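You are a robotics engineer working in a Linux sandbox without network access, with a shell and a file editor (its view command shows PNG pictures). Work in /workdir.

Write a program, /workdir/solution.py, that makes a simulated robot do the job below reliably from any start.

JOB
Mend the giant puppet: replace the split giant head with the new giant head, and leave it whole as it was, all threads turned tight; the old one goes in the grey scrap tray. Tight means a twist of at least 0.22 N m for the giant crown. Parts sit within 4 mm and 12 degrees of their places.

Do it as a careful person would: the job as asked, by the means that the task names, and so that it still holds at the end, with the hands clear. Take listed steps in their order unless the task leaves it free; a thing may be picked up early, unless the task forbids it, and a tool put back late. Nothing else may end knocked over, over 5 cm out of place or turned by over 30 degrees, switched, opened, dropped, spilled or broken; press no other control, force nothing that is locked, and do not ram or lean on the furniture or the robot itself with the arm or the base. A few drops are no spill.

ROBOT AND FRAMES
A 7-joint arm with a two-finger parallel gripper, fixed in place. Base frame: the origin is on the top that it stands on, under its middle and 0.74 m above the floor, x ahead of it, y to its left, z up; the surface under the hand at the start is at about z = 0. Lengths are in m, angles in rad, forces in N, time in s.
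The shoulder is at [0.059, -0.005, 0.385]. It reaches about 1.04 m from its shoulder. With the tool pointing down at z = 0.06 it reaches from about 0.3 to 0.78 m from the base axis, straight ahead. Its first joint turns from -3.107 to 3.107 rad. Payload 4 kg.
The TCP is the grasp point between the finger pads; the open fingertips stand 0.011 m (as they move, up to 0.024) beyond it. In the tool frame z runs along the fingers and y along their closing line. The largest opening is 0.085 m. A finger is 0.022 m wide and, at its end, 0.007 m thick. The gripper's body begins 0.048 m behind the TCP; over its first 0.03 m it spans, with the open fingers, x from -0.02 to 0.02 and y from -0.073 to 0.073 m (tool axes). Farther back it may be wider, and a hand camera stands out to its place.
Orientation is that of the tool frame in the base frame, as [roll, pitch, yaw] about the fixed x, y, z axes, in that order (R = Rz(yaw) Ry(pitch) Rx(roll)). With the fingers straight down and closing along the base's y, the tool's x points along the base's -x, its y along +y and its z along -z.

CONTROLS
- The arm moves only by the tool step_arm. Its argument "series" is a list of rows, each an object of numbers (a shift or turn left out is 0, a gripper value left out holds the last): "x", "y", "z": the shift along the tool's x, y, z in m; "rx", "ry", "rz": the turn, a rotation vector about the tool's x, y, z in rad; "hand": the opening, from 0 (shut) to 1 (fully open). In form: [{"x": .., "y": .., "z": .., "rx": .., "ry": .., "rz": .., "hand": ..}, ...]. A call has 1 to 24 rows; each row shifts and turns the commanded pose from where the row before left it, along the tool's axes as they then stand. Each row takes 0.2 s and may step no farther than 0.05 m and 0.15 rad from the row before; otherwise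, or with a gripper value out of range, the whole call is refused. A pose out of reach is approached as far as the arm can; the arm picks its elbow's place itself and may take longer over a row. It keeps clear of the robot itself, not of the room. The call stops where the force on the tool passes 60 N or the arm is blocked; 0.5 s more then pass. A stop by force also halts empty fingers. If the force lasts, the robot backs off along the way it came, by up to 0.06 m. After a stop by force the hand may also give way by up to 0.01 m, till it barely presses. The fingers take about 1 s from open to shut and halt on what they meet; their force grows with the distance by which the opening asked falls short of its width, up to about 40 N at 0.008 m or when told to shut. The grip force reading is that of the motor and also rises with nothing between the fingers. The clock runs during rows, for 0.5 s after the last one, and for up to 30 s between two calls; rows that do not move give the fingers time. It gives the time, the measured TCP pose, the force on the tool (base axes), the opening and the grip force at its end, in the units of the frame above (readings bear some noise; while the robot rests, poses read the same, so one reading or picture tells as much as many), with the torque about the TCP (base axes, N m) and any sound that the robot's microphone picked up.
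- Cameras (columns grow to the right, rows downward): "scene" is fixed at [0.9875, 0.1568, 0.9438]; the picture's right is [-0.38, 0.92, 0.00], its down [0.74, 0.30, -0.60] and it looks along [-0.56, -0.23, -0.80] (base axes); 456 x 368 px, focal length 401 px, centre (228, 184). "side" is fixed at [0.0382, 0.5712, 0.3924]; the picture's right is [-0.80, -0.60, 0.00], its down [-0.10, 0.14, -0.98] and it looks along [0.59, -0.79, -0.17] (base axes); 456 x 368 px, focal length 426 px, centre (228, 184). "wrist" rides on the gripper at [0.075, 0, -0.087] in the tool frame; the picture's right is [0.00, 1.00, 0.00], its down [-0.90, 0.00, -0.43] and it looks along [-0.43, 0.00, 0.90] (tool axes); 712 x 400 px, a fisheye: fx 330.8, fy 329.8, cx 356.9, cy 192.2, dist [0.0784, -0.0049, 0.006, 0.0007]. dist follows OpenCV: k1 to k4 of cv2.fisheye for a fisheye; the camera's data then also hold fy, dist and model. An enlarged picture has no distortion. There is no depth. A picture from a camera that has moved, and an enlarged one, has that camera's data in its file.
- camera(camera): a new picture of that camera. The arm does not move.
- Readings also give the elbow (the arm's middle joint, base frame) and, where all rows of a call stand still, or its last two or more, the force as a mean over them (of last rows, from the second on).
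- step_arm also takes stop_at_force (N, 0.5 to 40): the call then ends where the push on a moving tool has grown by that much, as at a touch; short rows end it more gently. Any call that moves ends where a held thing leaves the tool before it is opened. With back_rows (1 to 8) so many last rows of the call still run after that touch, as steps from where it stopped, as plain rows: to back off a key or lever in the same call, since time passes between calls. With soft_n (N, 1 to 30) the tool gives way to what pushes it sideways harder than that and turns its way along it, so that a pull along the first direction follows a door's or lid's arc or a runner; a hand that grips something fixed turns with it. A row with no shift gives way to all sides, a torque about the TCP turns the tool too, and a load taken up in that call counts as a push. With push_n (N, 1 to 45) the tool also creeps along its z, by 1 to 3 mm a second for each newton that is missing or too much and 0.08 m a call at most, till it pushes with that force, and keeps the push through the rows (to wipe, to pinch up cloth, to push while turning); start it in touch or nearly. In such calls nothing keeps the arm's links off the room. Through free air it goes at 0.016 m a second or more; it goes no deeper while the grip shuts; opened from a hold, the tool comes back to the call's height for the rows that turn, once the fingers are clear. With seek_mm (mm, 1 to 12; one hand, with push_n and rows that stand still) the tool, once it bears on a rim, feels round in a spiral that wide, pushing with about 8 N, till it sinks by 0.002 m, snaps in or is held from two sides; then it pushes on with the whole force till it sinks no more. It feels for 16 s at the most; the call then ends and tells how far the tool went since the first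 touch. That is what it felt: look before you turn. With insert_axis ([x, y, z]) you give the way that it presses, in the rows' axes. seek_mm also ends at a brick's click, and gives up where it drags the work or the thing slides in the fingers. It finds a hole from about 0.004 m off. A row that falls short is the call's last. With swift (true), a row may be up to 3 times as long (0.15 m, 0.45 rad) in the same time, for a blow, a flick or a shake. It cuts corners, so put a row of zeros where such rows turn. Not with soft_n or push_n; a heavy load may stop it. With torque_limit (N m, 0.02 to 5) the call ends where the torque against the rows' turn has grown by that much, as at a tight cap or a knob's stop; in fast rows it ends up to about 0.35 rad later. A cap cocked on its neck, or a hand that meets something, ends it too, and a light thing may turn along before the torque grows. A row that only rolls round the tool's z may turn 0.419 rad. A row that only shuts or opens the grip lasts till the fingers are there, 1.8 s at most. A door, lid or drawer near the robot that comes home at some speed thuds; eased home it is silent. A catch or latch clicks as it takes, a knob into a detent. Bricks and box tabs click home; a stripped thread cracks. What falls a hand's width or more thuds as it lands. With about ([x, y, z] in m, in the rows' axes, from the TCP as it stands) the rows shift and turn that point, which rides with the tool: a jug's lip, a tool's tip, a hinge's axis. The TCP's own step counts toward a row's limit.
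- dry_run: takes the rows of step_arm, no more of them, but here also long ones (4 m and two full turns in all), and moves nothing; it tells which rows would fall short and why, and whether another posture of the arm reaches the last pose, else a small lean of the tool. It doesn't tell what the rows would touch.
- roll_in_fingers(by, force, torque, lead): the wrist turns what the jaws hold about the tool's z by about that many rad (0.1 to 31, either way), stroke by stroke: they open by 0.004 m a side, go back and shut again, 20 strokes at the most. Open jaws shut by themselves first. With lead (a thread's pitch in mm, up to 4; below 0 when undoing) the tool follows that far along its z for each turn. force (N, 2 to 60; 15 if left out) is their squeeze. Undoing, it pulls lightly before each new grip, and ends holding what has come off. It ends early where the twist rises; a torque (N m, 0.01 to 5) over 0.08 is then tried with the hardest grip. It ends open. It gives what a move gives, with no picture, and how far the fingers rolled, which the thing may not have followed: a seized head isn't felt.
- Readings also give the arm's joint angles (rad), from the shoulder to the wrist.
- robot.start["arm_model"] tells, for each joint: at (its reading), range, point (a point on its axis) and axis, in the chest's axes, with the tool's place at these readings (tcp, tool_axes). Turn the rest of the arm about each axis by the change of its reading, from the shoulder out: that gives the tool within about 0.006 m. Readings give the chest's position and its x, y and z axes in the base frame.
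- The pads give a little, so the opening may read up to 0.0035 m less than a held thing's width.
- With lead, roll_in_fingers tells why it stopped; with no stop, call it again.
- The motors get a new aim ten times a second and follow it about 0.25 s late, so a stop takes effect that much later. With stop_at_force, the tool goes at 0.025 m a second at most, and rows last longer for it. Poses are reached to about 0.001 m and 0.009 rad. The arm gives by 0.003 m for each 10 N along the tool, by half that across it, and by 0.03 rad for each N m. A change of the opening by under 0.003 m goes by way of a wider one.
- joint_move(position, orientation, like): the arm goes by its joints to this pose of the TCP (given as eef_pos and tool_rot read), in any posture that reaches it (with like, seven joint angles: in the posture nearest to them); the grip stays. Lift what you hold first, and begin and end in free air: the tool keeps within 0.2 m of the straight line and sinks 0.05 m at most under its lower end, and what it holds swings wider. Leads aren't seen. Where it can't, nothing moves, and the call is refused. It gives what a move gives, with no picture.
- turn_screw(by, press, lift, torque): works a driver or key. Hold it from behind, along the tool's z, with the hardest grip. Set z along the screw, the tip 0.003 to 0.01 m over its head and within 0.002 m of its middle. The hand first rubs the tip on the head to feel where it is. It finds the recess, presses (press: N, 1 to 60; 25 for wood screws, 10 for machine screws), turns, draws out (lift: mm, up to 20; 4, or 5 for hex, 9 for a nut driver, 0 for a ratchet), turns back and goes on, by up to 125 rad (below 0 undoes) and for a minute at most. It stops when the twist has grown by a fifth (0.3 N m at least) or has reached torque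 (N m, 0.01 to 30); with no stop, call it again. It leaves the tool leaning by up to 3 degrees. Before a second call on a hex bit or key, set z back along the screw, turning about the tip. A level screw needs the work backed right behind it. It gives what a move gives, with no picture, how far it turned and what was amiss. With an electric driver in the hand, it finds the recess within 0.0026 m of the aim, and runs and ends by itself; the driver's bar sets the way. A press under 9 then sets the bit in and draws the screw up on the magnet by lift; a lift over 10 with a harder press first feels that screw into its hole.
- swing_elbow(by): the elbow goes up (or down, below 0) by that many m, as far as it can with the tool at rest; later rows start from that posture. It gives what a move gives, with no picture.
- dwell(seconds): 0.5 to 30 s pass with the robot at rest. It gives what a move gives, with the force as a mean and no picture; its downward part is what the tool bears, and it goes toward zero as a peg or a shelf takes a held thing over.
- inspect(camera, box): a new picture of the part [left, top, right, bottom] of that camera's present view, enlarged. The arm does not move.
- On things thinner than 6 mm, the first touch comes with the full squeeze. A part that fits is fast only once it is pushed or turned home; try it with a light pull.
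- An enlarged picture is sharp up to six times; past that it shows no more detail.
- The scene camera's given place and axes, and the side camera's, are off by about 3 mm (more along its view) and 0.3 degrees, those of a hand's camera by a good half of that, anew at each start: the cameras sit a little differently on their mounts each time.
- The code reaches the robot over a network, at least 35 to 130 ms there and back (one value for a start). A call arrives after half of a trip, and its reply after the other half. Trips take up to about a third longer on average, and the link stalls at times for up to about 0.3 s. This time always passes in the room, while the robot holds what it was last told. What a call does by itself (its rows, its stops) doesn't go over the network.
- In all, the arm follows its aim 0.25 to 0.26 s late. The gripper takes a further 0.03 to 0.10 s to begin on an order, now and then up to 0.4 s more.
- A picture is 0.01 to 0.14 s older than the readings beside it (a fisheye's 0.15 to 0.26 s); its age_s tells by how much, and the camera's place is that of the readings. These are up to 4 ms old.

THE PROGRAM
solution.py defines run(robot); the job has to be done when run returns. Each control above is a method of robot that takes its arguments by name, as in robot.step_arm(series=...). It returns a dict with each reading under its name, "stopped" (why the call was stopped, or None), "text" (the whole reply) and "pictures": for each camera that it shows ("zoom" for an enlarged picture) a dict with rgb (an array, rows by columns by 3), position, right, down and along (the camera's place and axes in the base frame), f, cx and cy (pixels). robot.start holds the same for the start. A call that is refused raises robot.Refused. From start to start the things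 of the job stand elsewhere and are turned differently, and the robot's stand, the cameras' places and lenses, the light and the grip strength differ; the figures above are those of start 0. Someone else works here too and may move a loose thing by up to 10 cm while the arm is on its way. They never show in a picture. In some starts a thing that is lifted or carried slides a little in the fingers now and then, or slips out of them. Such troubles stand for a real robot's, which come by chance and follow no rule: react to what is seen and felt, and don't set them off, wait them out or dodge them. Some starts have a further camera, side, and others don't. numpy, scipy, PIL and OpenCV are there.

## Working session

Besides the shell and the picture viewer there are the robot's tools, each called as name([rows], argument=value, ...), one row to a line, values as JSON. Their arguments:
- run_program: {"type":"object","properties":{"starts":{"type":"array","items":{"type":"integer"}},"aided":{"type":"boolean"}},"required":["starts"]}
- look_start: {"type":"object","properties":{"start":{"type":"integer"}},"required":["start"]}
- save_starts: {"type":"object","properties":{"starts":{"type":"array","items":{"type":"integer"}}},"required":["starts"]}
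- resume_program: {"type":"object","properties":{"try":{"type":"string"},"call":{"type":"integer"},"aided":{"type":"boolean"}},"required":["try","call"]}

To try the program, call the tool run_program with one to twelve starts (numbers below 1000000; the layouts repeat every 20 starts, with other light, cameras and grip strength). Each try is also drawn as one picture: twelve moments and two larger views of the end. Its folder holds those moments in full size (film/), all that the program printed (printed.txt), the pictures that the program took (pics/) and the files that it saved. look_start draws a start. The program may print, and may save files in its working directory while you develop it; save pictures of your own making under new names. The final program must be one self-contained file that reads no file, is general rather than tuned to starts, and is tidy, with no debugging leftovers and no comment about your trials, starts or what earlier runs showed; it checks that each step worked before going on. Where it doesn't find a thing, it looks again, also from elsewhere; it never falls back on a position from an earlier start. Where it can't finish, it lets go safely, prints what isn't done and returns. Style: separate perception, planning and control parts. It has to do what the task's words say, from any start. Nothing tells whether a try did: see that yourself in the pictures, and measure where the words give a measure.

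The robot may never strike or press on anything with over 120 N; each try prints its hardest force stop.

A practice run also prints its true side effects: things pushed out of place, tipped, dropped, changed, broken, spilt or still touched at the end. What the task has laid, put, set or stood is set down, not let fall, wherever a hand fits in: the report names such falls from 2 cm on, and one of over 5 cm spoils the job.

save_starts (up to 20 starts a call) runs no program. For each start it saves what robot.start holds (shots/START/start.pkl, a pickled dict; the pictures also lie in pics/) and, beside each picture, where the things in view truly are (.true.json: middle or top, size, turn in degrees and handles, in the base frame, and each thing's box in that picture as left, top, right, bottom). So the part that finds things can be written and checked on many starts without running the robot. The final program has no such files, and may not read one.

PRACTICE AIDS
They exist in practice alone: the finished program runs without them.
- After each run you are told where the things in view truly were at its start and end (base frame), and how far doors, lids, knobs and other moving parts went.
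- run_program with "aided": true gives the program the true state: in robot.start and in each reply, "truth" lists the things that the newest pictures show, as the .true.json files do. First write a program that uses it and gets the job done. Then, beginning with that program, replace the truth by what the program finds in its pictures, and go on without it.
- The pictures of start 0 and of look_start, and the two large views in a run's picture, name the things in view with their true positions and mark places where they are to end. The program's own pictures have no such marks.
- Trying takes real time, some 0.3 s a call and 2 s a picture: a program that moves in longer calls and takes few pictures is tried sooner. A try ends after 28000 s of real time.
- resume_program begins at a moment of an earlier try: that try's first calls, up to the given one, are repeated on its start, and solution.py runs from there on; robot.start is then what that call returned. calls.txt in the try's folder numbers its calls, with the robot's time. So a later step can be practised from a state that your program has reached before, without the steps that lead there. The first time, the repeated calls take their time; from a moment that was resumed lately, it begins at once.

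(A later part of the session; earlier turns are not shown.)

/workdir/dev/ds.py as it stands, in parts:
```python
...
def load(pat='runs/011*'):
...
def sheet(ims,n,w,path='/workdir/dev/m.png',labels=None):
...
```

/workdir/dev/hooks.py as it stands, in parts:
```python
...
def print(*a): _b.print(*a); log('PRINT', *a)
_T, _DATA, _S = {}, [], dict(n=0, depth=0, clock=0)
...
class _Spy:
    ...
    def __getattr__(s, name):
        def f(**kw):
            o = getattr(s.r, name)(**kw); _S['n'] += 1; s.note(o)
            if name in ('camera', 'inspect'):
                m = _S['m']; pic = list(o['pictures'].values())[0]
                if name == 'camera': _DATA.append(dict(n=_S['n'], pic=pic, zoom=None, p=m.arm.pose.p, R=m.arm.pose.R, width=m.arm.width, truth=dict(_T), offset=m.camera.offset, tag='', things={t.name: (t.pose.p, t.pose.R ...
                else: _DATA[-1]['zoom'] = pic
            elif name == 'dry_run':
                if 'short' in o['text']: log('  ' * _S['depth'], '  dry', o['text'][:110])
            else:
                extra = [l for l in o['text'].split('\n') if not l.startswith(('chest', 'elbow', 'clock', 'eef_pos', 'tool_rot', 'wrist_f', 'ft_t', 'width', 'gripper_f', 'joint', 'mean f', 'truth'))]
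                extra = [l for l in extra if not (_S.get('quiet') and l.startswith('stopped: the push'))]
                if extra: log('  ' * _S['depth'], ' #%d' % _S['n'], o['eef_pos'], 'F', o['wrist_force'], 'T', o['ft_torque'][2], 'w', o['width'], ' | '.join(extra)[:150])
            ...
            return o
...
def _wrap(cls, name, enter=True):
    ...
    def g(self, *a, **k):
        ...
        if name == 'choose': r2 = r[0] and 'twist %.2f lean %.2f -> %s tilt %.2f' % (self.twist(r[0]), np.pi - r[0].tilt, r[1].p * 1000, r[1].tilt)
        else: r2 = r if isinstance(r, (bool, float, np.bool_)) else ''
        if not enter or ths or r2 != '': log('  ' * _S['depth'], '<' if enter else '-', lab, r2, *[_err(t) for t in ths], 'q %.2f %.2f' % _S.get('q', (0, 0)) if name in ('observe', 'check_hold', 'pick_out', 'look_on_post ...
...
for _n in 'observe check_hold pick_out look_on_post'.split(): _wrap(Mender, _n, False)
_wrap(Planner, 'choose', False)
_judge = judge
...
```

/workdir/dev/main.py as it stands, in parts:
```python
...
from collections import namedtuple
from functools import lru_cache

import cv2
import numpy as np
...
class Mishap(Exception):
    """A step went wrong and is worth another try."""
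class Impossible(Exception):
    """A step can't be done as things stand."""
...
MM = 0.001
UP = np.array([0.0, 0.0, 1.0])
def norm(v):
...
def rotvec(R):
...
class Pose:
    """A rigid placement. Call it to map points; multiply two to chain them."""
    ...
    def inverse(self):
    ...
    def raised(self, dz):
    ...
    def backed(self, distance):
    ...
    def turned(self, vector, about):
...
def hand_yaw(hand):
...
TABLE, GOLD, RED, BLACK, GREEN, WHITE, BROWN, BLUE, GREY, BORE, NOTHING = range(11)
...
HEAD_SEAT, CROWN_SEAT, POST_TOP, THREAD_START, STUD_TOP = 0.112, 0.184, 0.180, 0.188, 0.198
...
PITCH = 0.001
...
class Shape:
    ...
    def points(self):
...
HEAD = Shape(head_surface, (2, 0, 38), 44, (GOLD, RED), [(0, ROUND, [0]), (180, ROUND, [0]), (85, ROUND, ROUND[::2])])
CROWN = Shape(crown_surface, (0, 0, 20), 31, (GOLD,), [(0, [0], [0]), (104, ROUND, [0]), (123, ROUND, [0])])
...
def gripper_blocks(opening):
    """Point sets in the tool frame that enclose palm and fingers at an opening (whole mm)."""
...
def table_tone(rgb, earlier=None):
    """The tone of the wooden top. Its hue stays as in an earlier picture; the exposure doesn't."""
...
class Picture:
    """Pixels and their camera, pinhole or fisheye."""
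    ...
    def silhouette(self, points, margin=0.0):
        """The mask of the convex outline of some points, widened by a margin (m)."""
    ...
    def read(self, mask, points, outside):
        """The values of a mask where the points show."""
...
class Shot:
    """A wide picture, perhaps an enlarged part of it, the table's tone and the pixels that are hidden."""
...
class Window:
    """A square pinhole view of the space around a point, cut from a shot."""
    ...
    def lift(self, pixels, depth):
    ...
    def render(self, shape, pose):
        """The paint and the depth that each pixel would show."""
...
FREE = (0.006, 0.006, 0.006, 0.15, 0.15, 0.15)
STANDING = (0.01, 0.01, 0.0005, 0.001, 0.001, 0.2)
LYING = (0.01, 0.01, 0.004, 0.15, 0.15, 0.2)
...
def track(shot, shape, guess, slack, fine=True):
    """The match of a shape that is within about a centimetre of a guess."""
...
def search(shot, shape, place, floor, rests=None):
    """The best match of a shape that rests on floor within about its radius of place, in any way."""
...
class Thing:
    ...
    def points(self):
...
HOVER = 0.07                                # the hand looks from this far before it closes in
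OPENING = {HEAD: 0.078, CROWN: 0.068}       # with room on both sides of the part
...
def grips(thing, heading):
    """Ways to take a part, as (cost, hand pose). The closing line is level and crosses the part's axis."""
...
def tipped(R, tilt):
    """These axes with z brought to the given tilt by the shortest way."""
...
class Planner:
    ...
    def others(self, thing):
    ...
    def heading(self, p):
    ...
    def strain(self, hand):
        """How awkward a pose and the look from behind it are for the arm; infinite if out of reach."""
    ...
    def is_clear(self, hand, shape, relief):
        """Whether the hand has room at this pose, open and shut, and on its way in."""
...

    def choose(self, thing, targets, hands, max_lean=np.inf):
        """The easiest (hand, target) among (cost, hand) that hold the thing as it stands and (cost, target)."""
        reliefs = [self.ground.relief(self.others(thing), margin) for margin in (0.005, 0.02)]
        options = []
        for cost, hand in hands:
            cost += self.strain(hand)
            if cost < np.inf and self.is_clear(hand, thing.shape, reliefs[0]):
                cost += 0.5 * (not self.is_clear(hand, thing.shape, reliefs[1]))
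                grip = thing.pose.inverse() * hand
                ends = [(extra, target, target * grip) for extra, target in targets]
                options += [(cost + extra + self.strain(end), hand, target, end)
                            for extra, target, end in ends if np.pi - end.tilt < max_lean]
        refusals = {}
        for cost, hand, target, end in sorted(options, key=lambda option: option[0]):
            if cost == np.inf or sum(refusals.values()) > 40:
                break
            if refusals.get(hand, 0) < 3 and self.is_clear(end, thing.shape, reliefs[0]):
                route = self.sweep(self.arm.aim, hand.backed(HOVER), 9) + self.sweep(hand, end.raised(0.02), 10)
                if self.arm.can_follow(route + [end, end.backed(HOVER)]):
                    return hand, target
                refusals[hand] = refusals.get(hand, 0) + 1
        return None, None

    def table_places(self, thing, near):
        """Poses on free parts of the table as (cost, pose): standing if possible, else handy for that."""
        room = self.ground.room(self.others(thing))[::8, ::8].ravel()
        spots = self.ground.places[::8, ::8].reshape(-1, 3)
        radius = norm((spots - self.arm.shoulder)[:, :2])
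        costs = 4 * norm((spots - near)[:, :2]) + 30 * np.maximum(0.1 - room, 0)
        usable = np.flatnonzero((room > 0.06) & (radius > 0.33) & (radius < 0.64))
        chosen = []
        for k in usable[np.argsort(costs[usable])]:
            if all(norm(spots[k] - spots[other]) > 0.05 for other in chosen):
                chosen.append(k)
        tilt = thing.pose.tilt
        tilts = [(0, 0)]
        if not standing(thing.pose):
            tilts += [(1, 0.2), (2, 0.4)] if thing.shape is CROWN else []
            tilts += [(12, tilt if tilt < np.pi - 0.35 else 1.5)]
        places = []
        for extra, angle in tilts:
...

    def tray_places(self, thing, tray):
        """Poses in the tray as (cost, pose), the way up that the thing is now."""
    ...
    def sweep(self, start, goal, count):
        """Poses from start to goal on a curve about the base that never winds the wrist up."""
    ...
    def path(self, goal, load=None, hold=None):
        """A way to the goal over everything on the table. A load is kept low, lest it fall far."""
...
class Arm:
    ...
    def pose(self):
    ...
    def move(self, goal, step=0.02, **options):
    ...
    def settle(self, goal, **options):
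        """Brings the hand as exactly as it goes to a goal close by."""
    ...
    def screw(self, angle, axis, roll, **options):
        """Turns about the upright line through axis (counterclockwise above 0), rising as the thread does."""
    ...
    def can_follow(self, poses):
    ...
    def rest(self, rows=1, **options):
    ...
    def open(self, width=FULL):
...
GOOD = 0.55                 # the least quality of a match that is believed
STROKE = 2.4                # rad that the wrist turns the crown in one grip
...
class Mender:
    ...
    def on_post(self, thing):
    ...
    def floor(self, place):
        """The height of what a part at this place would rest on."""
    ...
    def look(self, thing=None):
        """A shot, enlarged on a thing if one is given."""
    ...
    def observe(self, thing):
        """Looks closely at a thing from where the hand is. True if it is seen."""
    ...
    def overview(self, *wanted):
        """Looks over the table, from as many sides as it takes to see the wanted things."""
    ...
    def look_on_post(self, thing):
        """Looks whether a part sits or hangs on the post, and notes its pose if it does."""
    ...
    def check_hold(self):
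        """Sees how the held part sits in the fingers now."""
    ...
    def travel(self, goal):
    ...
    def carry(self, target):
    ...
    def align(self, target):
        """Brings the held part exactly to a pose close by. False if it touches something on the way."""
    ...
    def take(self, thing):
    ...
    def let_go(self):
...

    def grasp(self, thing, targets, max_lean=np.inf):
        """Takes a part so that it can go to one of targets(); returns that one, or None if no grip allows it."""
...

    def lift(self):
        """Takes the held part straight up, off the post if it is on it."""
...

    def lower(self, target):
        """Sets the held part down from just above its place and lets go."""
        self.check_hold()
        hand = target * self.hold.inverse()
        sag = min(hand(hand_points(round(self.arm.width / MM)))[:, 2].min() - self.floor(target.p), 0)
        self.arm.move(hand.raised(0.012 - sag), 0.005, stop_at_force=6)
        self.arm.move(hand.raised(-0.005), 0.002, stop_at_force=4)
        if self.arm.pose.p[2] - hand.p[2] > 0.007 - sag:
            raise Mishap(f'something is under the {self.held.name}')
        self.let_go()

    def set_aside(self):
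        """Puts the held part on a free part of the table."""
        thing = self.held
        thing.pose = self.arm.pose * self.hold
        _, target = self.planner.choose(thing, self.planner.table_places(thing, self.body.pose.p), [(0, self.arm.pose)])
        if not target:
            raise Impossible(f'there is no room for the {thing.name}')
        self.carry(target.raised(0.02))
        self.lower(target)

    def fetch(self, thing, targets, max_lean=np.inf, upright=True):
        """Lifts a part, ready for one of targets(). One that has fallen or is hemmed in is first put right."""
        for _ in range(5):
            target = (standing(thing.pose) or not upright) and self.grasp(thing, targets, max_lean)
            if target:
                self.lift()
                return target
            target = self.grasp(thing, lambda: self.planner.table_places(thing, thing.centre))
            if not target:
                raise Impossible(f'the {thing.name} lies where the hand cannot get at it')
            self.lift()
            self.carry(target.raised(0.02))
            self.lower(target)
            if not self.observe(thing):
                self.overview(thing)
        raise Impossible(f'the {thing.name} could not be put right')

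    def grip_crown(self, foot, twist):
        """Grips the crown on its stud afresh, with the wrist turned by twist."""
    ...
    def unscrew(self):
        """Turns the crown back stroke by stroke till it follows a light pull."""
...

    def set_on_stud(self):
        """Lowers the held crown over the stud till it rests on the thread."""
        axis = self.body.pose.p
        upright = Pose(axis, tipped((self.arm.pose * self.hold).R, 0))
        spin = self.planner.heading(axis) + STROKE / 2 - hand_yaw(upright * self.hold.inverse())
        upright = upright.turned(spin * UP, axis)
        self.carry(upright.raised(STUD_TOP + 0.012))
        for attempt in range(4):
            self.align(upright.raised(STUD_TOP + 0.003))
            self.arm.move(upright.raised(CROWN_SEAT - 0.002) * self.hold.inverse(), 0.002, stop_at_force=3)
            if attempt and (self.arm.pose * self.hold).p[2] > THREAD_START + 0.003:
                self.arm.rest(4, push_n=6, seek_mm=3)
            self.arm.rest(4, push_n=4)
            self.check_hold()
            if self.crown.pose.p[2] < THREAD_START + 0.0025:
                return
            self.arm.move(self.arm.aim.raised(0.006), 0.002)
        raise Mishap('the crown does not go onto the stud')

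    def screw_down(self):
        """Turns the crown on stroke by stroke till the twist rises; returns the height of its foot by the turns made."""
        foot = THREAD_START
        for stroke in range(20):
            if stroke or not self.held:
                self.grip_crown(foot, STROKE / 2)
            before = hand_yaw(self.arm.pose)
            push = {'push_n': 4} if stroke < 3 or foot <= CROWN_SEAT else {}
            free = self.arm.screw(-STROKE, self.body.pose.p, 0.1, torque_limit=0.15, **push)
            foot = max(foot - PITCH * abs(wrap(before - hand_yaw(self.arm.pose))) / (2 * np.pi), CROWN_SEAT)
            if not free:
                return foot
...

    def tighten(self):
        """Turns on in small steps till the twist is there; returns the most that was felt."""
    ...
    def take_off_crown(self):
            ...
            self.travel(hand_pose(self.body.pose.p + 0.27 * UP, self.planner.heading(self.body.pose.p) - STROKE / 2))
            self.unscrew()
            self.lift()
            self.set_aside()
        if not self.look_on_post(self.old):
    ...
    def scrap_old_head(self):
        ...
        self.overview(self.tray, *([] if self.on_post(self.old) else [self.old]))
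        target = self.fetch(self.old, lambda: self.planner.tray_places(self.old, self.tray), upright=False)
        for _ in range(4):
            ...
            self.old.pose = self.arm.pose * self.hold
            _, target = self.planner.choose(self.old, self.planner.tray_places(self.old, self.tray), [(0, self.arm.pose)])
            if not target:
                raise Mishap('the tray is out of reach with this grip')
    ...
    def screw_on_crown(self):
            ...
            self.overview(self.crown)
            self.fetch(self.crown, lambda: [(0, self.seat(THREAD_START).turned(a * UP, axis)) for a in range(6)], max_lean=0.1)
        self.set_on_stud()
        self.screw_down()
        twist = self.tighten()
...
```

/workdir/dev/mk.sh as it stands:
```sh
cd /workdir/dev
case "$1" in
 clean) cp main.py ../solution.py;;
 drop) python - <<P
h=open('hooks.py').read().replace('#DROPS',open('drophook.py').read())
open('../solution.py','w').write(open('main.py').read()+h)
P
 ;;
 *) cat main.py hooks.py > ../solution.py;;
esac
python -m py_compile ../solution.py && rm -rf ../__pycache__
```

View /workdir/dev/m.png

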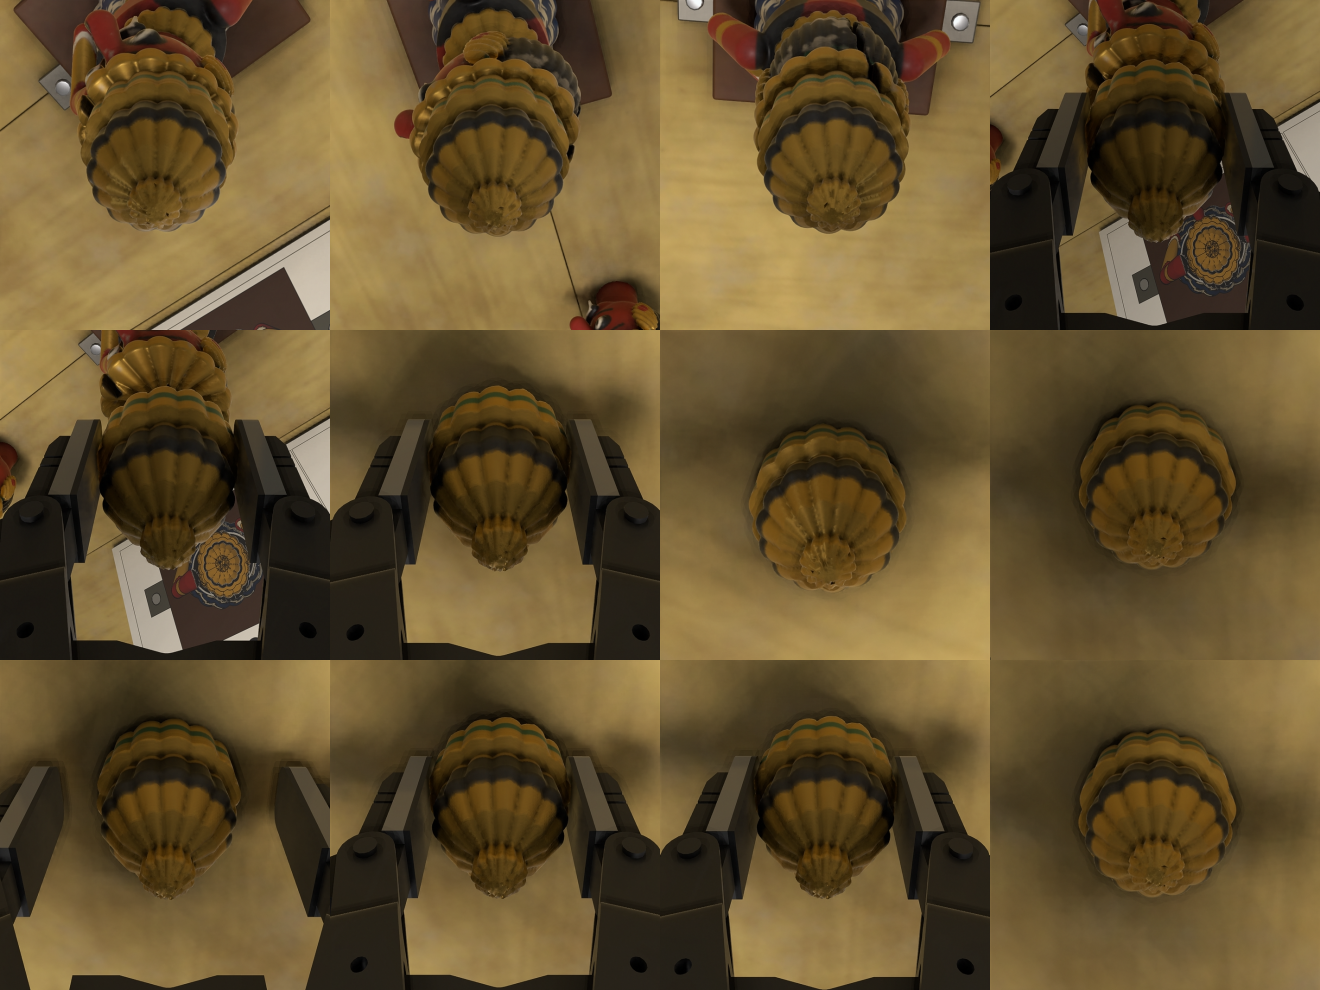

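```bash
cd /workdir; python - <<'E'
s=open('dev/main.py').read()
def rep(a,b,n=1):
    global s
    assert s.count(a)==n,(s.count(a),a)
    s=s.replace(a,b)
def between(a,b,new):
    global s
    i=s.index(a); j=s.index(b,i)
    s=s[:i]+new+s[j:]
between("    def choose(self, thing, targets, hands","    def table_places",'''    def choose(self, thing, targets, hands, max_lean=np.inf):
        """The easiest (hand, target) among (cost, hand) that take the thing as it stands and (cost, target)."""
        tight, roomy = (self.ground.relief(self.others(thing), margin) for margin in (0.005, 0.02))
        options = []
        for cost, hand in hands:
            cost += self.strain(hand)
            if cost < np.inf and self.is_clear(hand, thing.shape, tight):
                cost += 0.5 * (not self.is_clear(hand, thing.shape, roomy))
                grip = thing.pose.inverse() * hand
                ends = [(extra, target, target * grip) for extra, target in targets]
                options += [(cost + extra + self.strain(end), hand, target, end)
                            for extra, target, end in ends if np.pi - end.tilt < max_lean]
        refusals = {}
        for cost, hand, target, end in sorted(options, key=lambda option: option[0]):
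            if cost == np.inf or sum(refusals.values()) > 40:
                break
            if refusals.get(hand, 0) < 3 and self.is_clear(end.raised(0.002), thing.shape, tight):
                if self.can_reach(hand.backed(HOVER), hand, end.raised(0.02), end, end.backed(HOVER)):
                    return hand, target
                refusals[hand] = refusals.get(hand, 0) + 1
        return None, None

    def place(self, thing, hold, targets):
        """The easiest of (cost, target) for a held thing. If it has slid, the fingers may land a little before it."""
        relief = self.ground.relief(self.others(thing), 0.005)
        ends = [(cost, target, target * hold.inverse()) for cost, target in targets]
        options = sorted(((cost + self.strain(end), target, end) for cost, target, end in ends), key=lambda option: option[0])
        for gap in (0.002, 0.008, 0.015):
            clear = (option for option in options if option[0] < np.inf and self.is_clear(option[2].raised(gap), thing.shape, relief))
            for _, target, end in islice(clear, 12):
                if self.can_reach(end.raised(0.02), end, end.backed(HOVER)):
                    return target
        return None

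    def can_reach(self, *stops):
        """Whether the arm gets through these poses in turn, from where it is."""
        legs = zip((self.arm.aim,) + stops, stops)
        return self.arm.can_follow([pose for a, b in legs for pose in self.sweep(a, b, 10 if norm(a.p - b.p) > 0.1 or norm(rotvec(a.R.T @ b.R)) > 0.3 else 2)[1:]])

''')
rep("from functools import lru_cache\n","from functools import lru_cache\nfrom itertools import islice\n")
between("    def grasp(self, thing, targets","    def lift(self)",'''    def plan_grip(self, thing, targets, max_lean, keep):
        """(hand, target, True) for one of targets, else (hand, a better place on the table, False)."""
        hands = [(cost + keep * norm(rotvec(hand.R.T @ self.arm.aim.R)), hand)
                 for cost, hand in grips(thing, self.planner.heading(thing.centre))]
        hand, target = self.planner.choose(thing, targets, hands, max_lean)
        if hand:
            return hand, target, True
        hand, target = self.planner.choose(thing, self.planner.table_places(thing, thing.centre), hands)
        if not hand:
            raise Impossible(f'the {thing.name} lies where the hand cannot get at it')
        return hand, target, False

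    def grasp(self, thing, targets, max_lean):
        """Takes a part; returns where it can go with that grip, and whether that is one of targets()."""
        self.arm.open(OPENING[thing.shape])
        still = False
        for _ in range(8):
            hand, target, final = self.plan_grip(thing, targets(), max_lean, 0.3 * still)
            hover, before = hand.backed(HOVER), thing.centre
            if still and norm(hover.p - self.arm.aim.p) < 0.008 and norm(rotvec(hover.R.T @ self.arm.aim.R)) < 0.15:
                self.arm.move(hover)
                self.arm.move(hand.backed(0.045), 0.01)
                if self.arm.move(hand, 0.005, stop_at_force=6) and self.arm.settle(hand, stop_at_force=6):
                    match = track(self.look(thing), thing.shape, thing.pose, FREE)
                    if match.quality > GOOD and norm(match.pose(thing.shape.centre) - before) < 0.004:
                        self.take(thing)
                        return target, final
                self.arm.move(hover, 0.01)
            else:
                self.travel(hover)
            seen = self.observe(thing)
            still = seen and norm(thing.centre - before) < 0.003
            if not seen and not (self.on_post(thing) and self.look_on_post(thing)):
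                self.overview(thing)
        raise Mishap(f'the {thing.name} could not be gripped')

''')
between("    def lower(self, target)","    def grip_crown",'''    def lower(self, target):
        """Sets the held part down from just above its place and lets go."""
        self.check_hold()
        for _ in range(4):
            hand = target * self.hold.inverse()
            free = self.arm.move(hand.raised(0.016), 0.004, stop_at_force=5) and self.arm.move(hand.raised(-0.005), 0.002, stop_at_force=4)
            self.check_hold()
            gap = self.held.points[:, 2].min() - self.floor(target.p)
            if gap < (0.003 if free else 0.017) and norm(rotvec(target.R.T @ self.held.pose.R)) < 0.1:
                return self.let_go()
            self.arm.move(self.arm.aim.raised(0.01), 0.005)
        raise Mishap(f'something is under the {self.held.name}')

    def set_aside(self):
        """Puts the held part on a free part of the table."""
        thing = self.held
        thing.pose = self.arm.pose * self.hold
        near = self.body.pose.p if thing.pose.p[2] > 0.1 else thing.centre
        target = self.planner.place(thing, self.hold, self.planner.table_places(thing, near))
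        if not target:
            raise Impossible(f'there is no room for the {thing.name}')
        self.carry(target.raised(0.02))
        self.lower(target)

    def fetch(self, thing, targets, max_lean=np.inf):
        """Lifts a part, ready for one of targets(). One that has fallen or is hemmed in is first put right."""
        for _ in range(5):
            target, final = self.grasp(thing, targets, max_lean)
            self.lift()
            if final:
                return target
            self.carry(target.raised(0.02))
            self.lower(target)
            if not self.observe(thing):
                self.overview(thing)
        raise Impossible(f'the {thing.name} could not be put right')

''')
between("    def set_on_stud(self)","    def tighten",'''    def set_on_stud(self):
        """Lowers the held crown over the stud, as far as it goes."""
        axis = self.body.pose.p
        upright = Pose(axis, tipped((self.arm.pose * self.hold).R, 0))
        spin = self.planner.heading(axis) + STROKE / 2 - hand_yaw(upright * self.hold.inverse())
        upright = upright.turned(spin * UP, axis)
        self.carry(upright.raised(STUD_TOP + 0.015))
        for attempt in range(4):
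            self.align(upright.raised(STUD_TOP + 0.003))
            self.arm.move(upright.raised(CROWN_SEAT) * self.hold.inverse(), 0.002, stop_at_force=3)
            if attempt and (self.arm.pose * self.hold).p[2] > STUD_TOP - 0.004:
                self.arm.rest(4, push_n=6, seek_mm=3)
            self.check_hold()
            if self.crown.pose.p[2] < STUD_TOP - 0.004:
                return
            self.arm.move(self.arm.aim.raised(0.006), 0.002)
        raise Mishap('the crown does not go onto the stud')

    def screw_down(self):
        """Turns the crown on stroke by stroke till the twist rises."""
        foot = THREAD_START
        for stroke in range(20):
            self.grip_crown(foot, STROKE / 2)
            push = {'push_n': 4} if stroke < 3 or foot <= CROWN_SEAT else {}
            if not self.arm.screw(-STROKE, self.body.pose.p, 0.1, torque_limit=0.15, **push):
                return
            foot = max(foot - PITCH * STROKE / (2 * np.pi), CROWN_SEAT)
        raise Mishap('the thread of the crown does not take')

''')
rep("lambda: self.planner.tray_places(self.old, self.tray), upright=False)","lambda: self.planner.tray_places(self.old, self.tray))")
rep("""            _, target = self.planner.choose(self.old, self.planner.tray_places(self.old, self.tray), [(0, self.arm.pose)])
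""","""            target = self.planner.place(self.old, self.hold, self.planner.tray_places(self.old, self.tray))
""")
rep("""            self.unscrew()
            self.lift()
        else:""","""            self.unscrew()
            self.arm.move(self.arm.aim.raised(-0.008), 0.002, stop_at_force=3)
        else:""")
rep("""max_lean=0.1)
        self.set_on_stud()
""","""max_lean=0.1)
            self.set_on_stud()
""")
open('dev/main.py','w').write(s)
h=open('dev/hooks.py').read()
h=h.replace("_wrap(Planner, 'choose', False)","_wrap(Planner, 'choose', False); _wrap(Planner, 'place', False)")
h=h.replace("        else: r2 = r if","        elif name == 'place': r2 = r and '-> %s tilt %.2f' % (r.p * 1000, r.tilt)\n        else: r2 = r if")
h=h.replace("if not (_S.get('quiet') and l.startswith('stopped: the push'))]","if not (_S.get('quiet') and 'the force on the tool changed' in l)]\n                extra = [l.replace('the force on the tool changed by as much as was asked', 'TOUCH').split('; the commanded')[0] for l in extra]")
open('dev/hooks.py','w').write(h)
E
sh dev/mk.sh
```

```text
(no output)
```

```bash
cd /workdir; cat dev/tru.py | head -60; cat > dev/t1.py <<'E'
import sys; sys.path.insert(0,'/workdir/dev')
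import numpy as np, cv2, ds, main as M
from main import *
def shot(d, table=None):
    hand=Pose(d['p'],d['R'])
    wide=Picture(d['pic'],hand.R@d['offset']); zoom=d['zoom'] and Picture(d['zoom'],hand.R@d['offset'])
    hidden=np.any([wide.silhouette(hand(p),0.0005) for p in gripper_blocks(round(d['width']/MM))],0)
    return Shot(wide,table_tone(d['pic']['rgb'],table),hidden,zoom)
def tables(D):
    T={}
    for d in D:
        T[d['run']]=table_tone(d['pic']['rgb'],T.get(d['run'])); d['table']=T[d['run']]
if __name__=='__main__':
    D=ds.load('runs/01[45]_*'); tables(D); ims=[]
    for d in D:
        if d['zoom'] is None and 'crown' in d['things'] and d['things']['crown'][0][2]<0.05:
            s=shot(d,d['table']); t=d['truth']['giant crown']
            P=Pose(np.array(t['centre'])-[0,0,0.024])
            m=track(s,CROWN,P,STANDING,fine=False); m2=search(s,CROWN,P.p,0)
            print(d['run'],d['n'],'%.2f %.2f'%m[1:],(m.pose.p-P.p).round(4),'search %.2f %.2f'%m2[1:],round(np.degrees(m2.pose.tilt)), 'dist %.2f'%norm(P.p-s.wide.pose.p))
            w=Window(s,P(CROWN.centre),1.35*CROWN.radius,100); ims.append(np.clip(w.rgb,0,255)); ims.append(np.clip(w.odds[...,[GOLD,GREEN,BLACK]]*255,0,255))
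    ds.sheet(ims,8,160)
E
python dev/t1.py
```

```text
from see import *
from ds import *
def tpose(t,head):
    y=np.radians(t['yaw']-90); c=np.array(t['centre'],float)
    if head: c=c-0.0042*unit(y)
    c[2]=np.mean(t['foot_top_z'])-(0.036 if head else 0.024)
    return Pose(c,turn(y*UP))
PAL=np.array([(200,180,90),(220,150,0),(220,30,30),(30,30,30),(0,160,60),(255,255,255),(110,60,40),(40,60,220),(110,140,140),(120,0,120),(0,0,0)],np.uint8)
def overlay(w,lab,dep,sc=2,gain=1.3):
    im=cv2.resize(np.clip(w.rgb*gain,0,255).astype(np.uint8),None,fx=sc,fy=sc,interpolation=cv2.INTER_CUBIC)
    L=cv2.resize(lab,None,fx=sc,fy=sc,interpolation=cv2.INTER_NEAREST); Dp=cv2.resize(dep,None,fx=sc,fy=sc,interpolation=cv2.INTER_NEAREST)
    e=np.zeros(L.shape,bool); e[:,1:]|=(L[:,1:]!=L[:,:-1])|(abs(Dp[:,1:]-Dp[:,:-1])>.004); e[1:]|=(L[1:]!=L[:-1])|(abs(Dp[1:]-Dp[:-1])>.004)
    im[e]=(0,255,255); return im
def puppet_pose(D,run):
    t=[d for d in D if d['run']==run and d['tag']=='survey'][0]['truth']
    P=tpose(t['split giant head'],True); P.p[:2]=t['giant crown']['centre'][:2]; P.p[2]=0; return P
def tray_pose(t):
    t=t['grey scrap tray top']; return Pose(t['top'][:2]+[0],turn(np.radians(t['yaw'])*UP))
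_tab={}
def shot(d,D,offset=np.zeros(3)):
    if d['run'] not in _tab: _tab[d['run']]=table_tone([x for x in D if x['run']==d['run'] and x['tag']=='survey'][0]['pic']['rgb'])
    return Shot(d['pic'],d['zoom'],Pose(d['p'],d['R']),d['width'],_tab[d['run']],offset)
def classes(w):
    im=(w.odds@PAL[:10].astype(np.float32)); im[~w.valid]*=0.4; return im.astype(np.uint8)
FREE=[.005]*3+[.15]*3
STAND=[.005,.005,1e-5,1e-5,1e-5,.3]
SHIFT=[.005]*3+[1e-5]*3
def diff(P,T,pt=(0,0,0)):
    return np.r_[(P(pt)-T(pt))*1000,np.degrees(Rot.from_matrix(P.R@T.R.T).as_rotvec())]
np.set_printoptions(precision=1,suppress=True,linewidth=170)
014_start0 152 0.69 0.98 [-0.0004  0.0011 -0.    ] search 0.68 0.98 0 dist 0.61
014_start0 189 0.67 0.98 [ 0.0002  0.0005 -0.    ] search 0.67 0.98 0 dist 0.61
014_start0 256 0.70 0.98 [ 0.0001  0.0003 -0.    ] search 0.71 0.98 0 dist 0.61
014_start3 153 0.74 0.98 [-0.001   0.0002 -0.    ] search 0.78 0.98 126 dist 0.63
014_start3 191 0.76 0.98 [-0.0013 -0.0001 -0.    ] search 0.68 0.98 126 dist 0.63
014_start3 240 0.71 0.98 [-0.0008 -0.0003 -0.    ] search 0.63 0.98 124 dist 0.63
015_start1 158 0.73 0.98 [ 0.0006  0.0003 -0.    ] search 0.88 0.98 126 dist 0.62
015_start1 195 0.80 0.99 [0.0004 0.0001 0.    ] search 0.63 0.99 125 dist 0.62
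015_start1 254 0.77 0.99 [ 0.0001  0.0002 -0.    ] search 0.60 0.99 126 dist 0.62
015_start2 168 0.65 0.98 [-0.0011 -0.0005 -0.    ] search 0.71 0.98 125 dist 0.63
015_start2 204 0.68 0.98 [-0.0015 -0.0008 -0.    ] search 0.70 0.98 125 dist 0.63
015_start2 280 0.67 0.98 [-0.0015 -0.0007 -0.    ] search 0.63 0.98 124 dist 0.63
015_start3 160 0.71 0.98 [-0.0007 -0.     -0.    ] search 0.67 0.97 121 dist 0.63
015_start3 200 0.75 0.98 [-0.0005  0.0001 -0.    ] search 0.75 0.98 0 dist 0.63
015_start3 253 0.74 0.98 [-0.0012  0.0002 -0.    ] search 0.65 0.99 124 dist 0.63
```

View /workdir/dev/m.png

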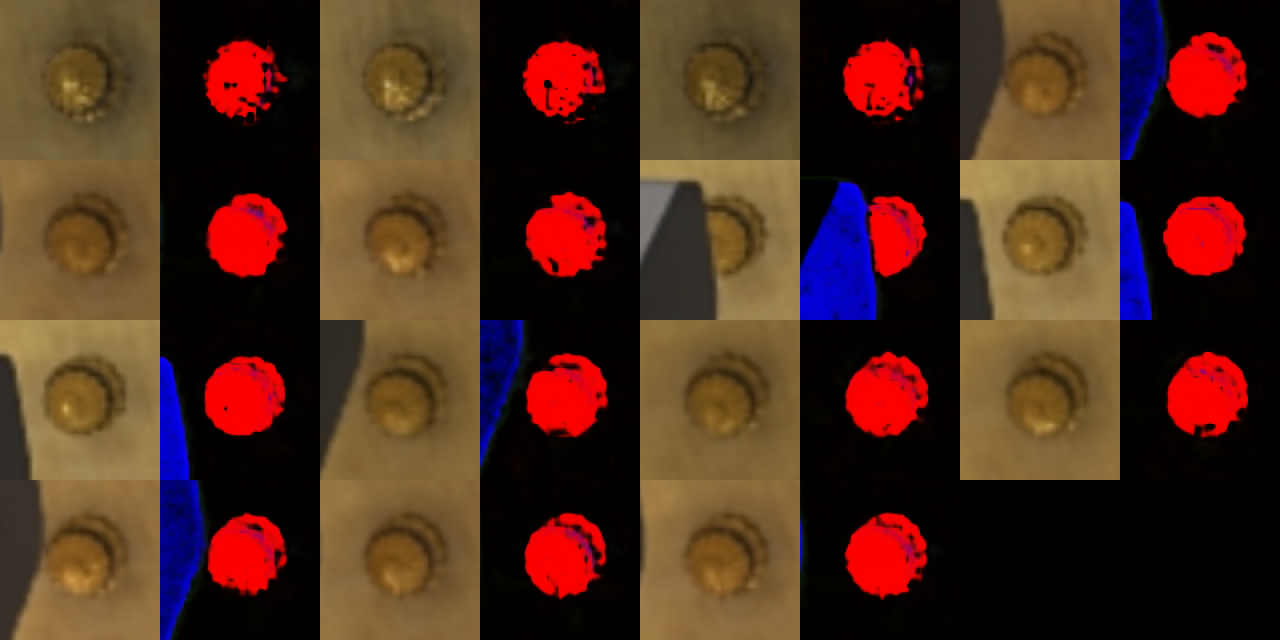

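```bash
cd /workdir; cat > dev/t2.py <<'E'
from t1 import *
D=ds.load('runs/01[12]_*')
from collections import Counter
print(Counter(d['tag'] for d in D))
sel=[d for d in D if d['tag'].startswith(('drop_near','drop_far')) and 'head' in d['tag'] and d['zoom']]
ds.sheet([d['zoom']['rgb'] for d in sel[:40]],8,170,labels=[d['run'][-2:]+d['tag'][5:] for d in sel[:40]])
print(D[0].keys())
E
cd dev; python t2.py
```

```text
Counter({'survey': 20, 'scene': 20, 'puppet': 20, 'crownA': 20, 'crownB': 20, 'crownC': 20, 'crown_home': 20, 'crown_held': 20, 'post': 16, 'drop_far giant crown': 15, 'park': 12, 'new_far': 12, 'new_near': 12, 'drop_far split giant head': 12, 'drop_far new giant head': 12, 'drop_near new giant head': 12, 'crown_table': 11, 'old_top': 11, 'old_home': 11, 'old_held': 11, 'tray': 11, 'tray_low': 11, 'old_tray': 11, 'new_grip': 11, 'crown_far': 11, 'crown_near': 11, 'new_held': 10, 'new_home': 10, 'crown_held2': 9, 'done': 9, 'drop_near giant crown': 9, 'drop_survey giant crown': 8, 'drop_scene giant crown': 8, 'drop_survey new giant head': 8, 'drop_scene new giant head': 8, 'drop_survey split giant head': 8, 'drop_scene split giant head': 8, 'show giant crown': 7, 'show new giant head': 7, 'lost': 6, 'drop_near split giant head': 6})
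dict_keys(['tag', 'pic', 'zoom', 'p', 'R', 'width', 'truth', 'run'])
```

View /workdir/dev/m.png

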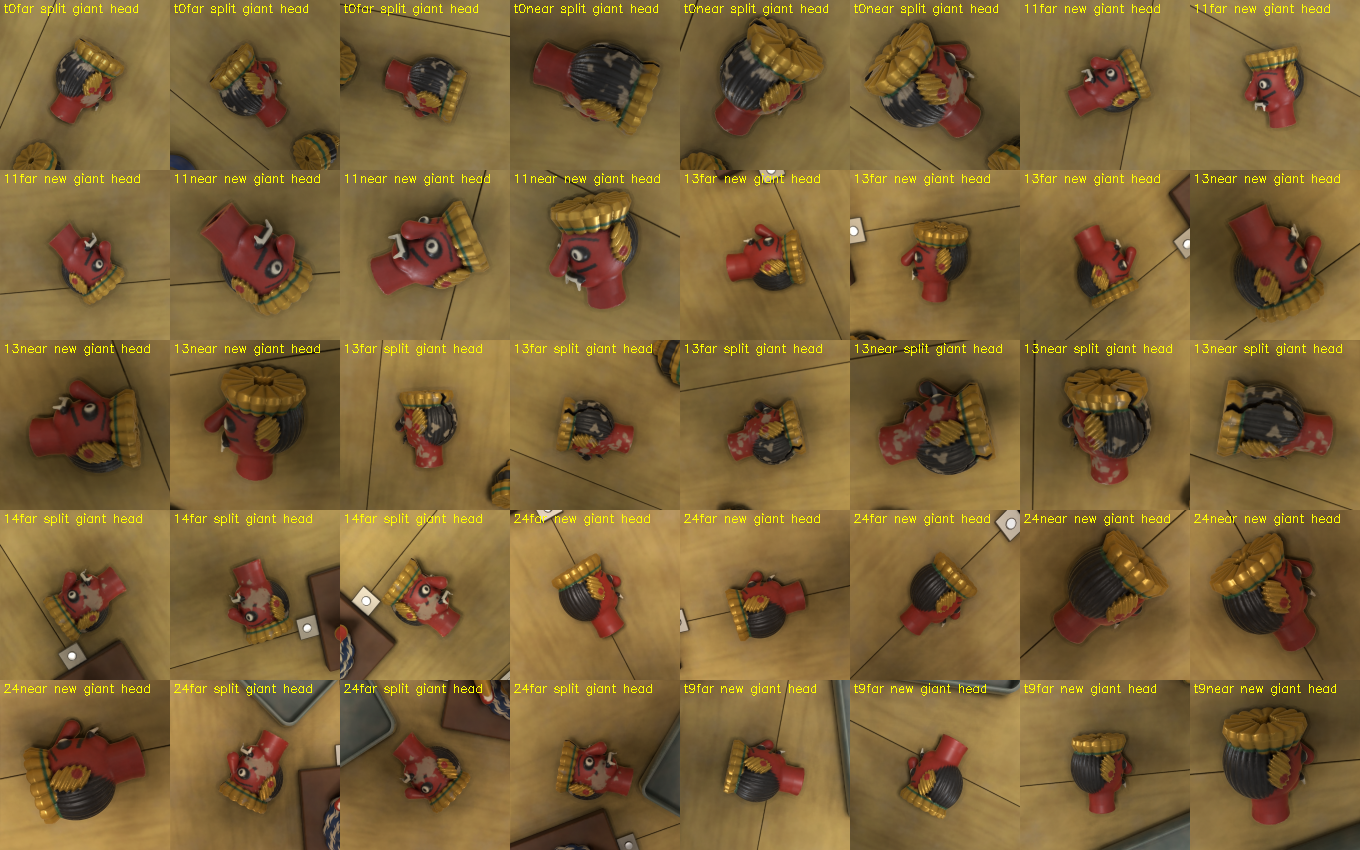

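```bash
cd /workdir; cat > dev/t3.py <<'E'
from t1 import *
import pickle
D=ds.load('runs/01[12]_*')
for d in D: d['offset']=np.zeros(3)
D=[d for d in D if 'scene' not in d['tag']]; tables(D)
out=[]
for d in D:
    tag=d['tag']
    if not d['zoom']: continue
    if tag.startswith(('drop_near','drop_far')) and 'head' in tag: name=tag.split(' ',1)[1]
    elif tag in('old_tray','new_near','new_far'): name='split giant head' if tag=='old_tray' else 'new giant head'
    else: continue
    t=d['truth'].get(name)
    if not t: continue
    s=shot(d,d['table']); m=search(s,HEAD,np.array(t['centre']),0.004 if tag=='old_tray' else 0)
    if m.pose is None: print('none',d['run'],tag); continue
    m=track(s,HEAD,m.pose,LYING)
    w=Window(s,m.pose(HEAD.centre),1.2*HEAD.radius,160); paint=w.render(HEAD,m.pose)[0]
    out.append(dict(run=d['run'],tag=tag,old=name[0]=='s',q=m.quality,tone=w.tone,rgb=w.rgb,paint=paint,valid=w.valid))
pickle.dump(out,open('wear.pkl','wb'))
E
cd dev; time python t3.py
cat > t4.py <<'E'
import pickle,numpy as np,cv2,ds
from main import *
O=pickle.load(open('wear.pkl','rb'))
def wear(o):
    paint=cv2.medianBlur(o['paint'],3); t=o['tone']
    core=(cv2.erode(np.isin(paint,(RED,BLACK)).astype(np.uint8),np.ones((7,7)))>0)&o['valid']
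    pale=(t[...,0]>0.05)&(t[...,0]<0.35)&(t[...,1]>0.03)&(t[...,1]<0.4)&(t[...,2]>np.median(t[core,2])+0.4)
    pale=cv2.morphologyEx(pale.astype(np.uint8),cv2.MORPH_OPEN,np.ones((3,3)))>0
    return (pale&core).sum()/core.sum(),core.sum(),pale&core
for old in(True,False):
    r=sorted((round(wear(o)[0],3),int(wear(o)[1]),o['run'][-7:],o['tag'][:9],round(o['q'],2)) for o in O if o['old']==old)
    print(old); [print(' ',*x) for x in (r if old else r[-14:])]
E
python t4.py
```

```text
True
  0.0 113 _start6 old_tray 0.84
  0.0 115 start15 old_tray 0.82
  0.0 120 _start2 old_tray 0.83
  0.0 121 _start3 old_tray 0.85
  0.0 122 start10 old_tray 0.84
  0.0 123 _start7 old_tray 0.84
  0.0 123 start17 old_tray 0.8
  0.0 124 _start8 old_tray 0.81
  0.0 130 start16 old_tray 0.83
  0.0 131 _start4 old_tray 0.85
  0.0 134 start12 old_tray 0.8
  0.0 2645 _start0 drop_near 0.75
  0.015 3982 _start0 drop_near 0.74
  0.039 3765 start13 drop_near 0.77
  0.049 3593 _start0 drop_far  0.75
  0.068 3619 start13 drop_far  0.73
  0.071 3388 _start0 drop_far  0.7
  0.08 2596 start13 drop_near 0.76
  0.088 3640 start13 drop_far  0.71
  0.09 3249 _start0 drop_far  0.73
  0.101 2710 _start0 drop_near 0.78
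  0.101 3597 start13 drop_far  0.75
  0.117 3422 start13 drop_near 0.76
  0.198 3270 start24 drop_far  0.85
  0.209 3369 start24 drop_far  0.85
  0.212 3498 start24 drop_far  0.84
  0.212 3520 start14 drop_far  0.84
  0.213 3309 start14 drop_far  0.84
  0.214 3146 start14 drop_far  0.84
False
  0.0 3389 start11 drop_far  0.95
  0.0 3406 start24 drop_far  0.9
  0.0 3431 start13 drop_far  0.95
  0.0 3434 _start9 drop_far  0.88
  0.0 3546 start24 drop_far  0.88
  0.0 3557 _start9 drop_near 0.87
  0.0 3590 start13 drop_far  0.95
  0.0 3619 start11 drop_near 0.97
  0.0 3683 _start9 drop_far  0.87
  0.0 3792 start24 drop_far  0.94
  0.0 3863 _start9 drop_far  0.78
  0.0 3920 start24 drop_near 0.93
  0.0 3930 start13 drop_near 0.93
  0.0 4293 _start9 drop_near 0.89
real	4m44.460s
user	4m51.421s
sys	0m4.668s
```

```bash
cd /workdir/dev; cat > t4.py <<'E'
import pickle,numpy as np,cv2,ds
from main import *
O=pickle.load(open('wear.pkl','rb'))
def wear(o):
    paint=cv2.medianBlur(o['paint'],3); t=o['tone']
    core=(cv2.erode(np.isin(paint,(RED,BLACK)).astype(np.uint8),np.ones((7,7)))>0)&o['valid']
    pale=(abs(t[...,0]-0.17)<0.13)&(abs(t[...,1]-0.17)<0.2)&(t[...,2]>np.median(t[core,2])+0.2)
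    pale=cv2.morphologyEx(pale.astype(np.uint8),cv2.MORPH_OPEN,np.ones((3,3)))>0
    return (pale&core).sum()/max(core.sum(),1000),core.sum(),pale&core
for old in(True,False):
    r=sorted((round(wear(o)[0],3),int(wear(o)[1]),o['run'][-7:],o['tag'][:9],round(o['q'],2)) for o in O if o['old']==old)
    print(old); [print(' ',*x) for x in (r[10:] if old else r[-6:])]
S=sorted([o for o in O if o['old'] and o['tag']!='old_tray'],key=lambda o:wear(o)[0])[:4]
ims=[]
for o in S:
    ims+=[np.clip(o['rgb']*1.5,0,255),np.clip(np.dstack([o['tone'][...,0]*600,o['tone'][...,1]*500+60,(o['tone'][...,2]+1.6)*150]),0,255),wear(o)[2]*255]
ds.sheet(ims,6,220)
E
python t4.py
```

```text
True
  0.0 134 start12 old_tray 0.8
  0.0 2645 _start0 drop_near 0.75
  0.015 3982 _start0 drop_near 0.74
  0.033 3765 start13 drop_near 0.77
  0.046 3593 _start0 drop_far  0.75
  0.053 2596 start13 drop_near 0.76
  0.059 3619 start13 drop_far  0.73
  0.064 3388 _start0 drop_far  0.7
  0.076 3640 start13 drop_far  0.71
  0.086 3249 _start0 drop_far  0.73
  0.089 3597 start13 drop_far  0.75
  0.104 2710 _start0 drop_near 0.78
  0.112 3422 start13 drop_near 0.76
  0.209 3270 start24 drop_far  0.85
  0.21 3369 start24 drop_far  0.85
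  0.212 3146 start14 drop_far  0.84
  0.216 3520 start14 drop_far  0.84
  0.219 3309 start14 drop_far  0.84
  0.22 3498 start24 drop_far  0.84
False
  0.0 3683 _start9 drop_far  0.87
  0.0 3792 start24 drop_far  0.94
  0.0 3863 _start9 drop_far  0.78
  0.0 3920 start24 drop_near 0.93
  0.0 3930 start13 drop_near 0.93
  0.0 4293 _start9 drop_near 0.89
```

View /workdir/dev/m.png

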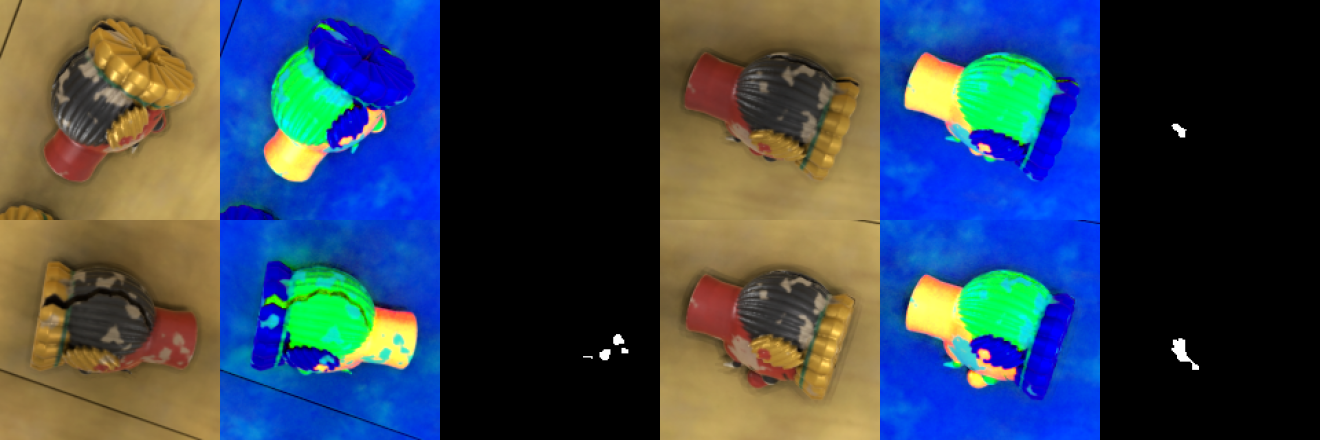

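```bash
cd /workdir/dev; cat > t4.py <<'E'
import pickle,numpy as np,cv2,ds
from main import *
O=pickle.load(open('wear.pkl','rb'))
def wear(o,r0,b1,l):
    paint=cv2.medianBlur(o['paint'],3); t=o['tone']
    core=(cv2.erode(np.isin(paint,(RED,BLACK)).astype(np.uint8),np.ones((7,7)))>0)&o['valid']
    pale=(t[...,0]>r0)&(t[...,0]<0.3)&(t[...,1]>0)&(t[...,1]<b1)&(t[...,2]>np.median(t[core,2])+l)
    pale=cv2.morphologyEx(pale.astype(np.uint8),cv2.MORPH_OPEN,np.ones((3,3)))>0
    return (pale&core).sum()/max(core.sum(),1000)
for r0 in(-0.05,0,0.02):
  for b1 in (0.25,0.3,0.4):
    for l in (0.25,0.4):
      print(r0,b1,l,np.round(sorted(wear(o,r0,b1,l) for o in O if o['old'] and o['tag']!='old_tray')[:4],3),np.round(sorted(wear(o,r0,b1,l) for o in O if not o['old'])[-4:],3))
E
python t4.py
```

```text
-0.05 0.25 0.25 [0. 0. 0. 0.] [0. 0. 0. 0.]
-0.05 0.25 0.4 [0. 0. 0. 0.] [0. 0. 0. 0.]
-0.05 0.3 0.25 [0. 0. 0. 0.] [0. 0. 0. 0.]
-0.05 0.3 0.4 [0. 0. 0. 0.] [0. 0. 0. 0.]
-0.05 0.4 0.25 [0.089 0.102 0.113 0.114] [0.002 0.003 0.004 0.004]
-0.05 0.4 0.4 [0.079 0.09  0.105 0.106] [0.002 0.003 0.004 0.004]
0 0.25 0.25 [0. 0. 0. 0.] [0. 0. 0. 0.]
0 0.25 0.4 [0. 0. 0. 0.] [0. 0. 0. 0.]
0 0.3 0.25 [0. 0. 0. 0.] [0. 0. 0. 0.]
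0 0.3 0.4 [0. 0. 0. 0.] [0. 0. 0. 0.]
0 0.4 0.25 [0.088 0.102 0.113 0.114] [0. 0. 0. 0.]
0 0.4 0.4 [0.079 0.09  0.105 0.106] [0. 0. 0. 0.]
0.02 0.25 0.25 [0. 0. 0. 0.] [0. 0. 0. 0.]
0.02 0.25 0.4 [0. 0. 0. 0.] [0. 0. 0. 0.]
0.02 0.3 0.25 [0. 0. 0. 0.] [0. 0. 0. 0.]
0.02 0.3 0.4 [0. 0. 0. 0.] [0. 0. 0. 0.]
0.02 0.4 0.25 [0.056 0.061 0.076 0.078] [0. 0. 0. 0.]
0.02 0.4 0.4 [0.053 0.057 0.065 0.067] [0. 0. 0. 0.]
```

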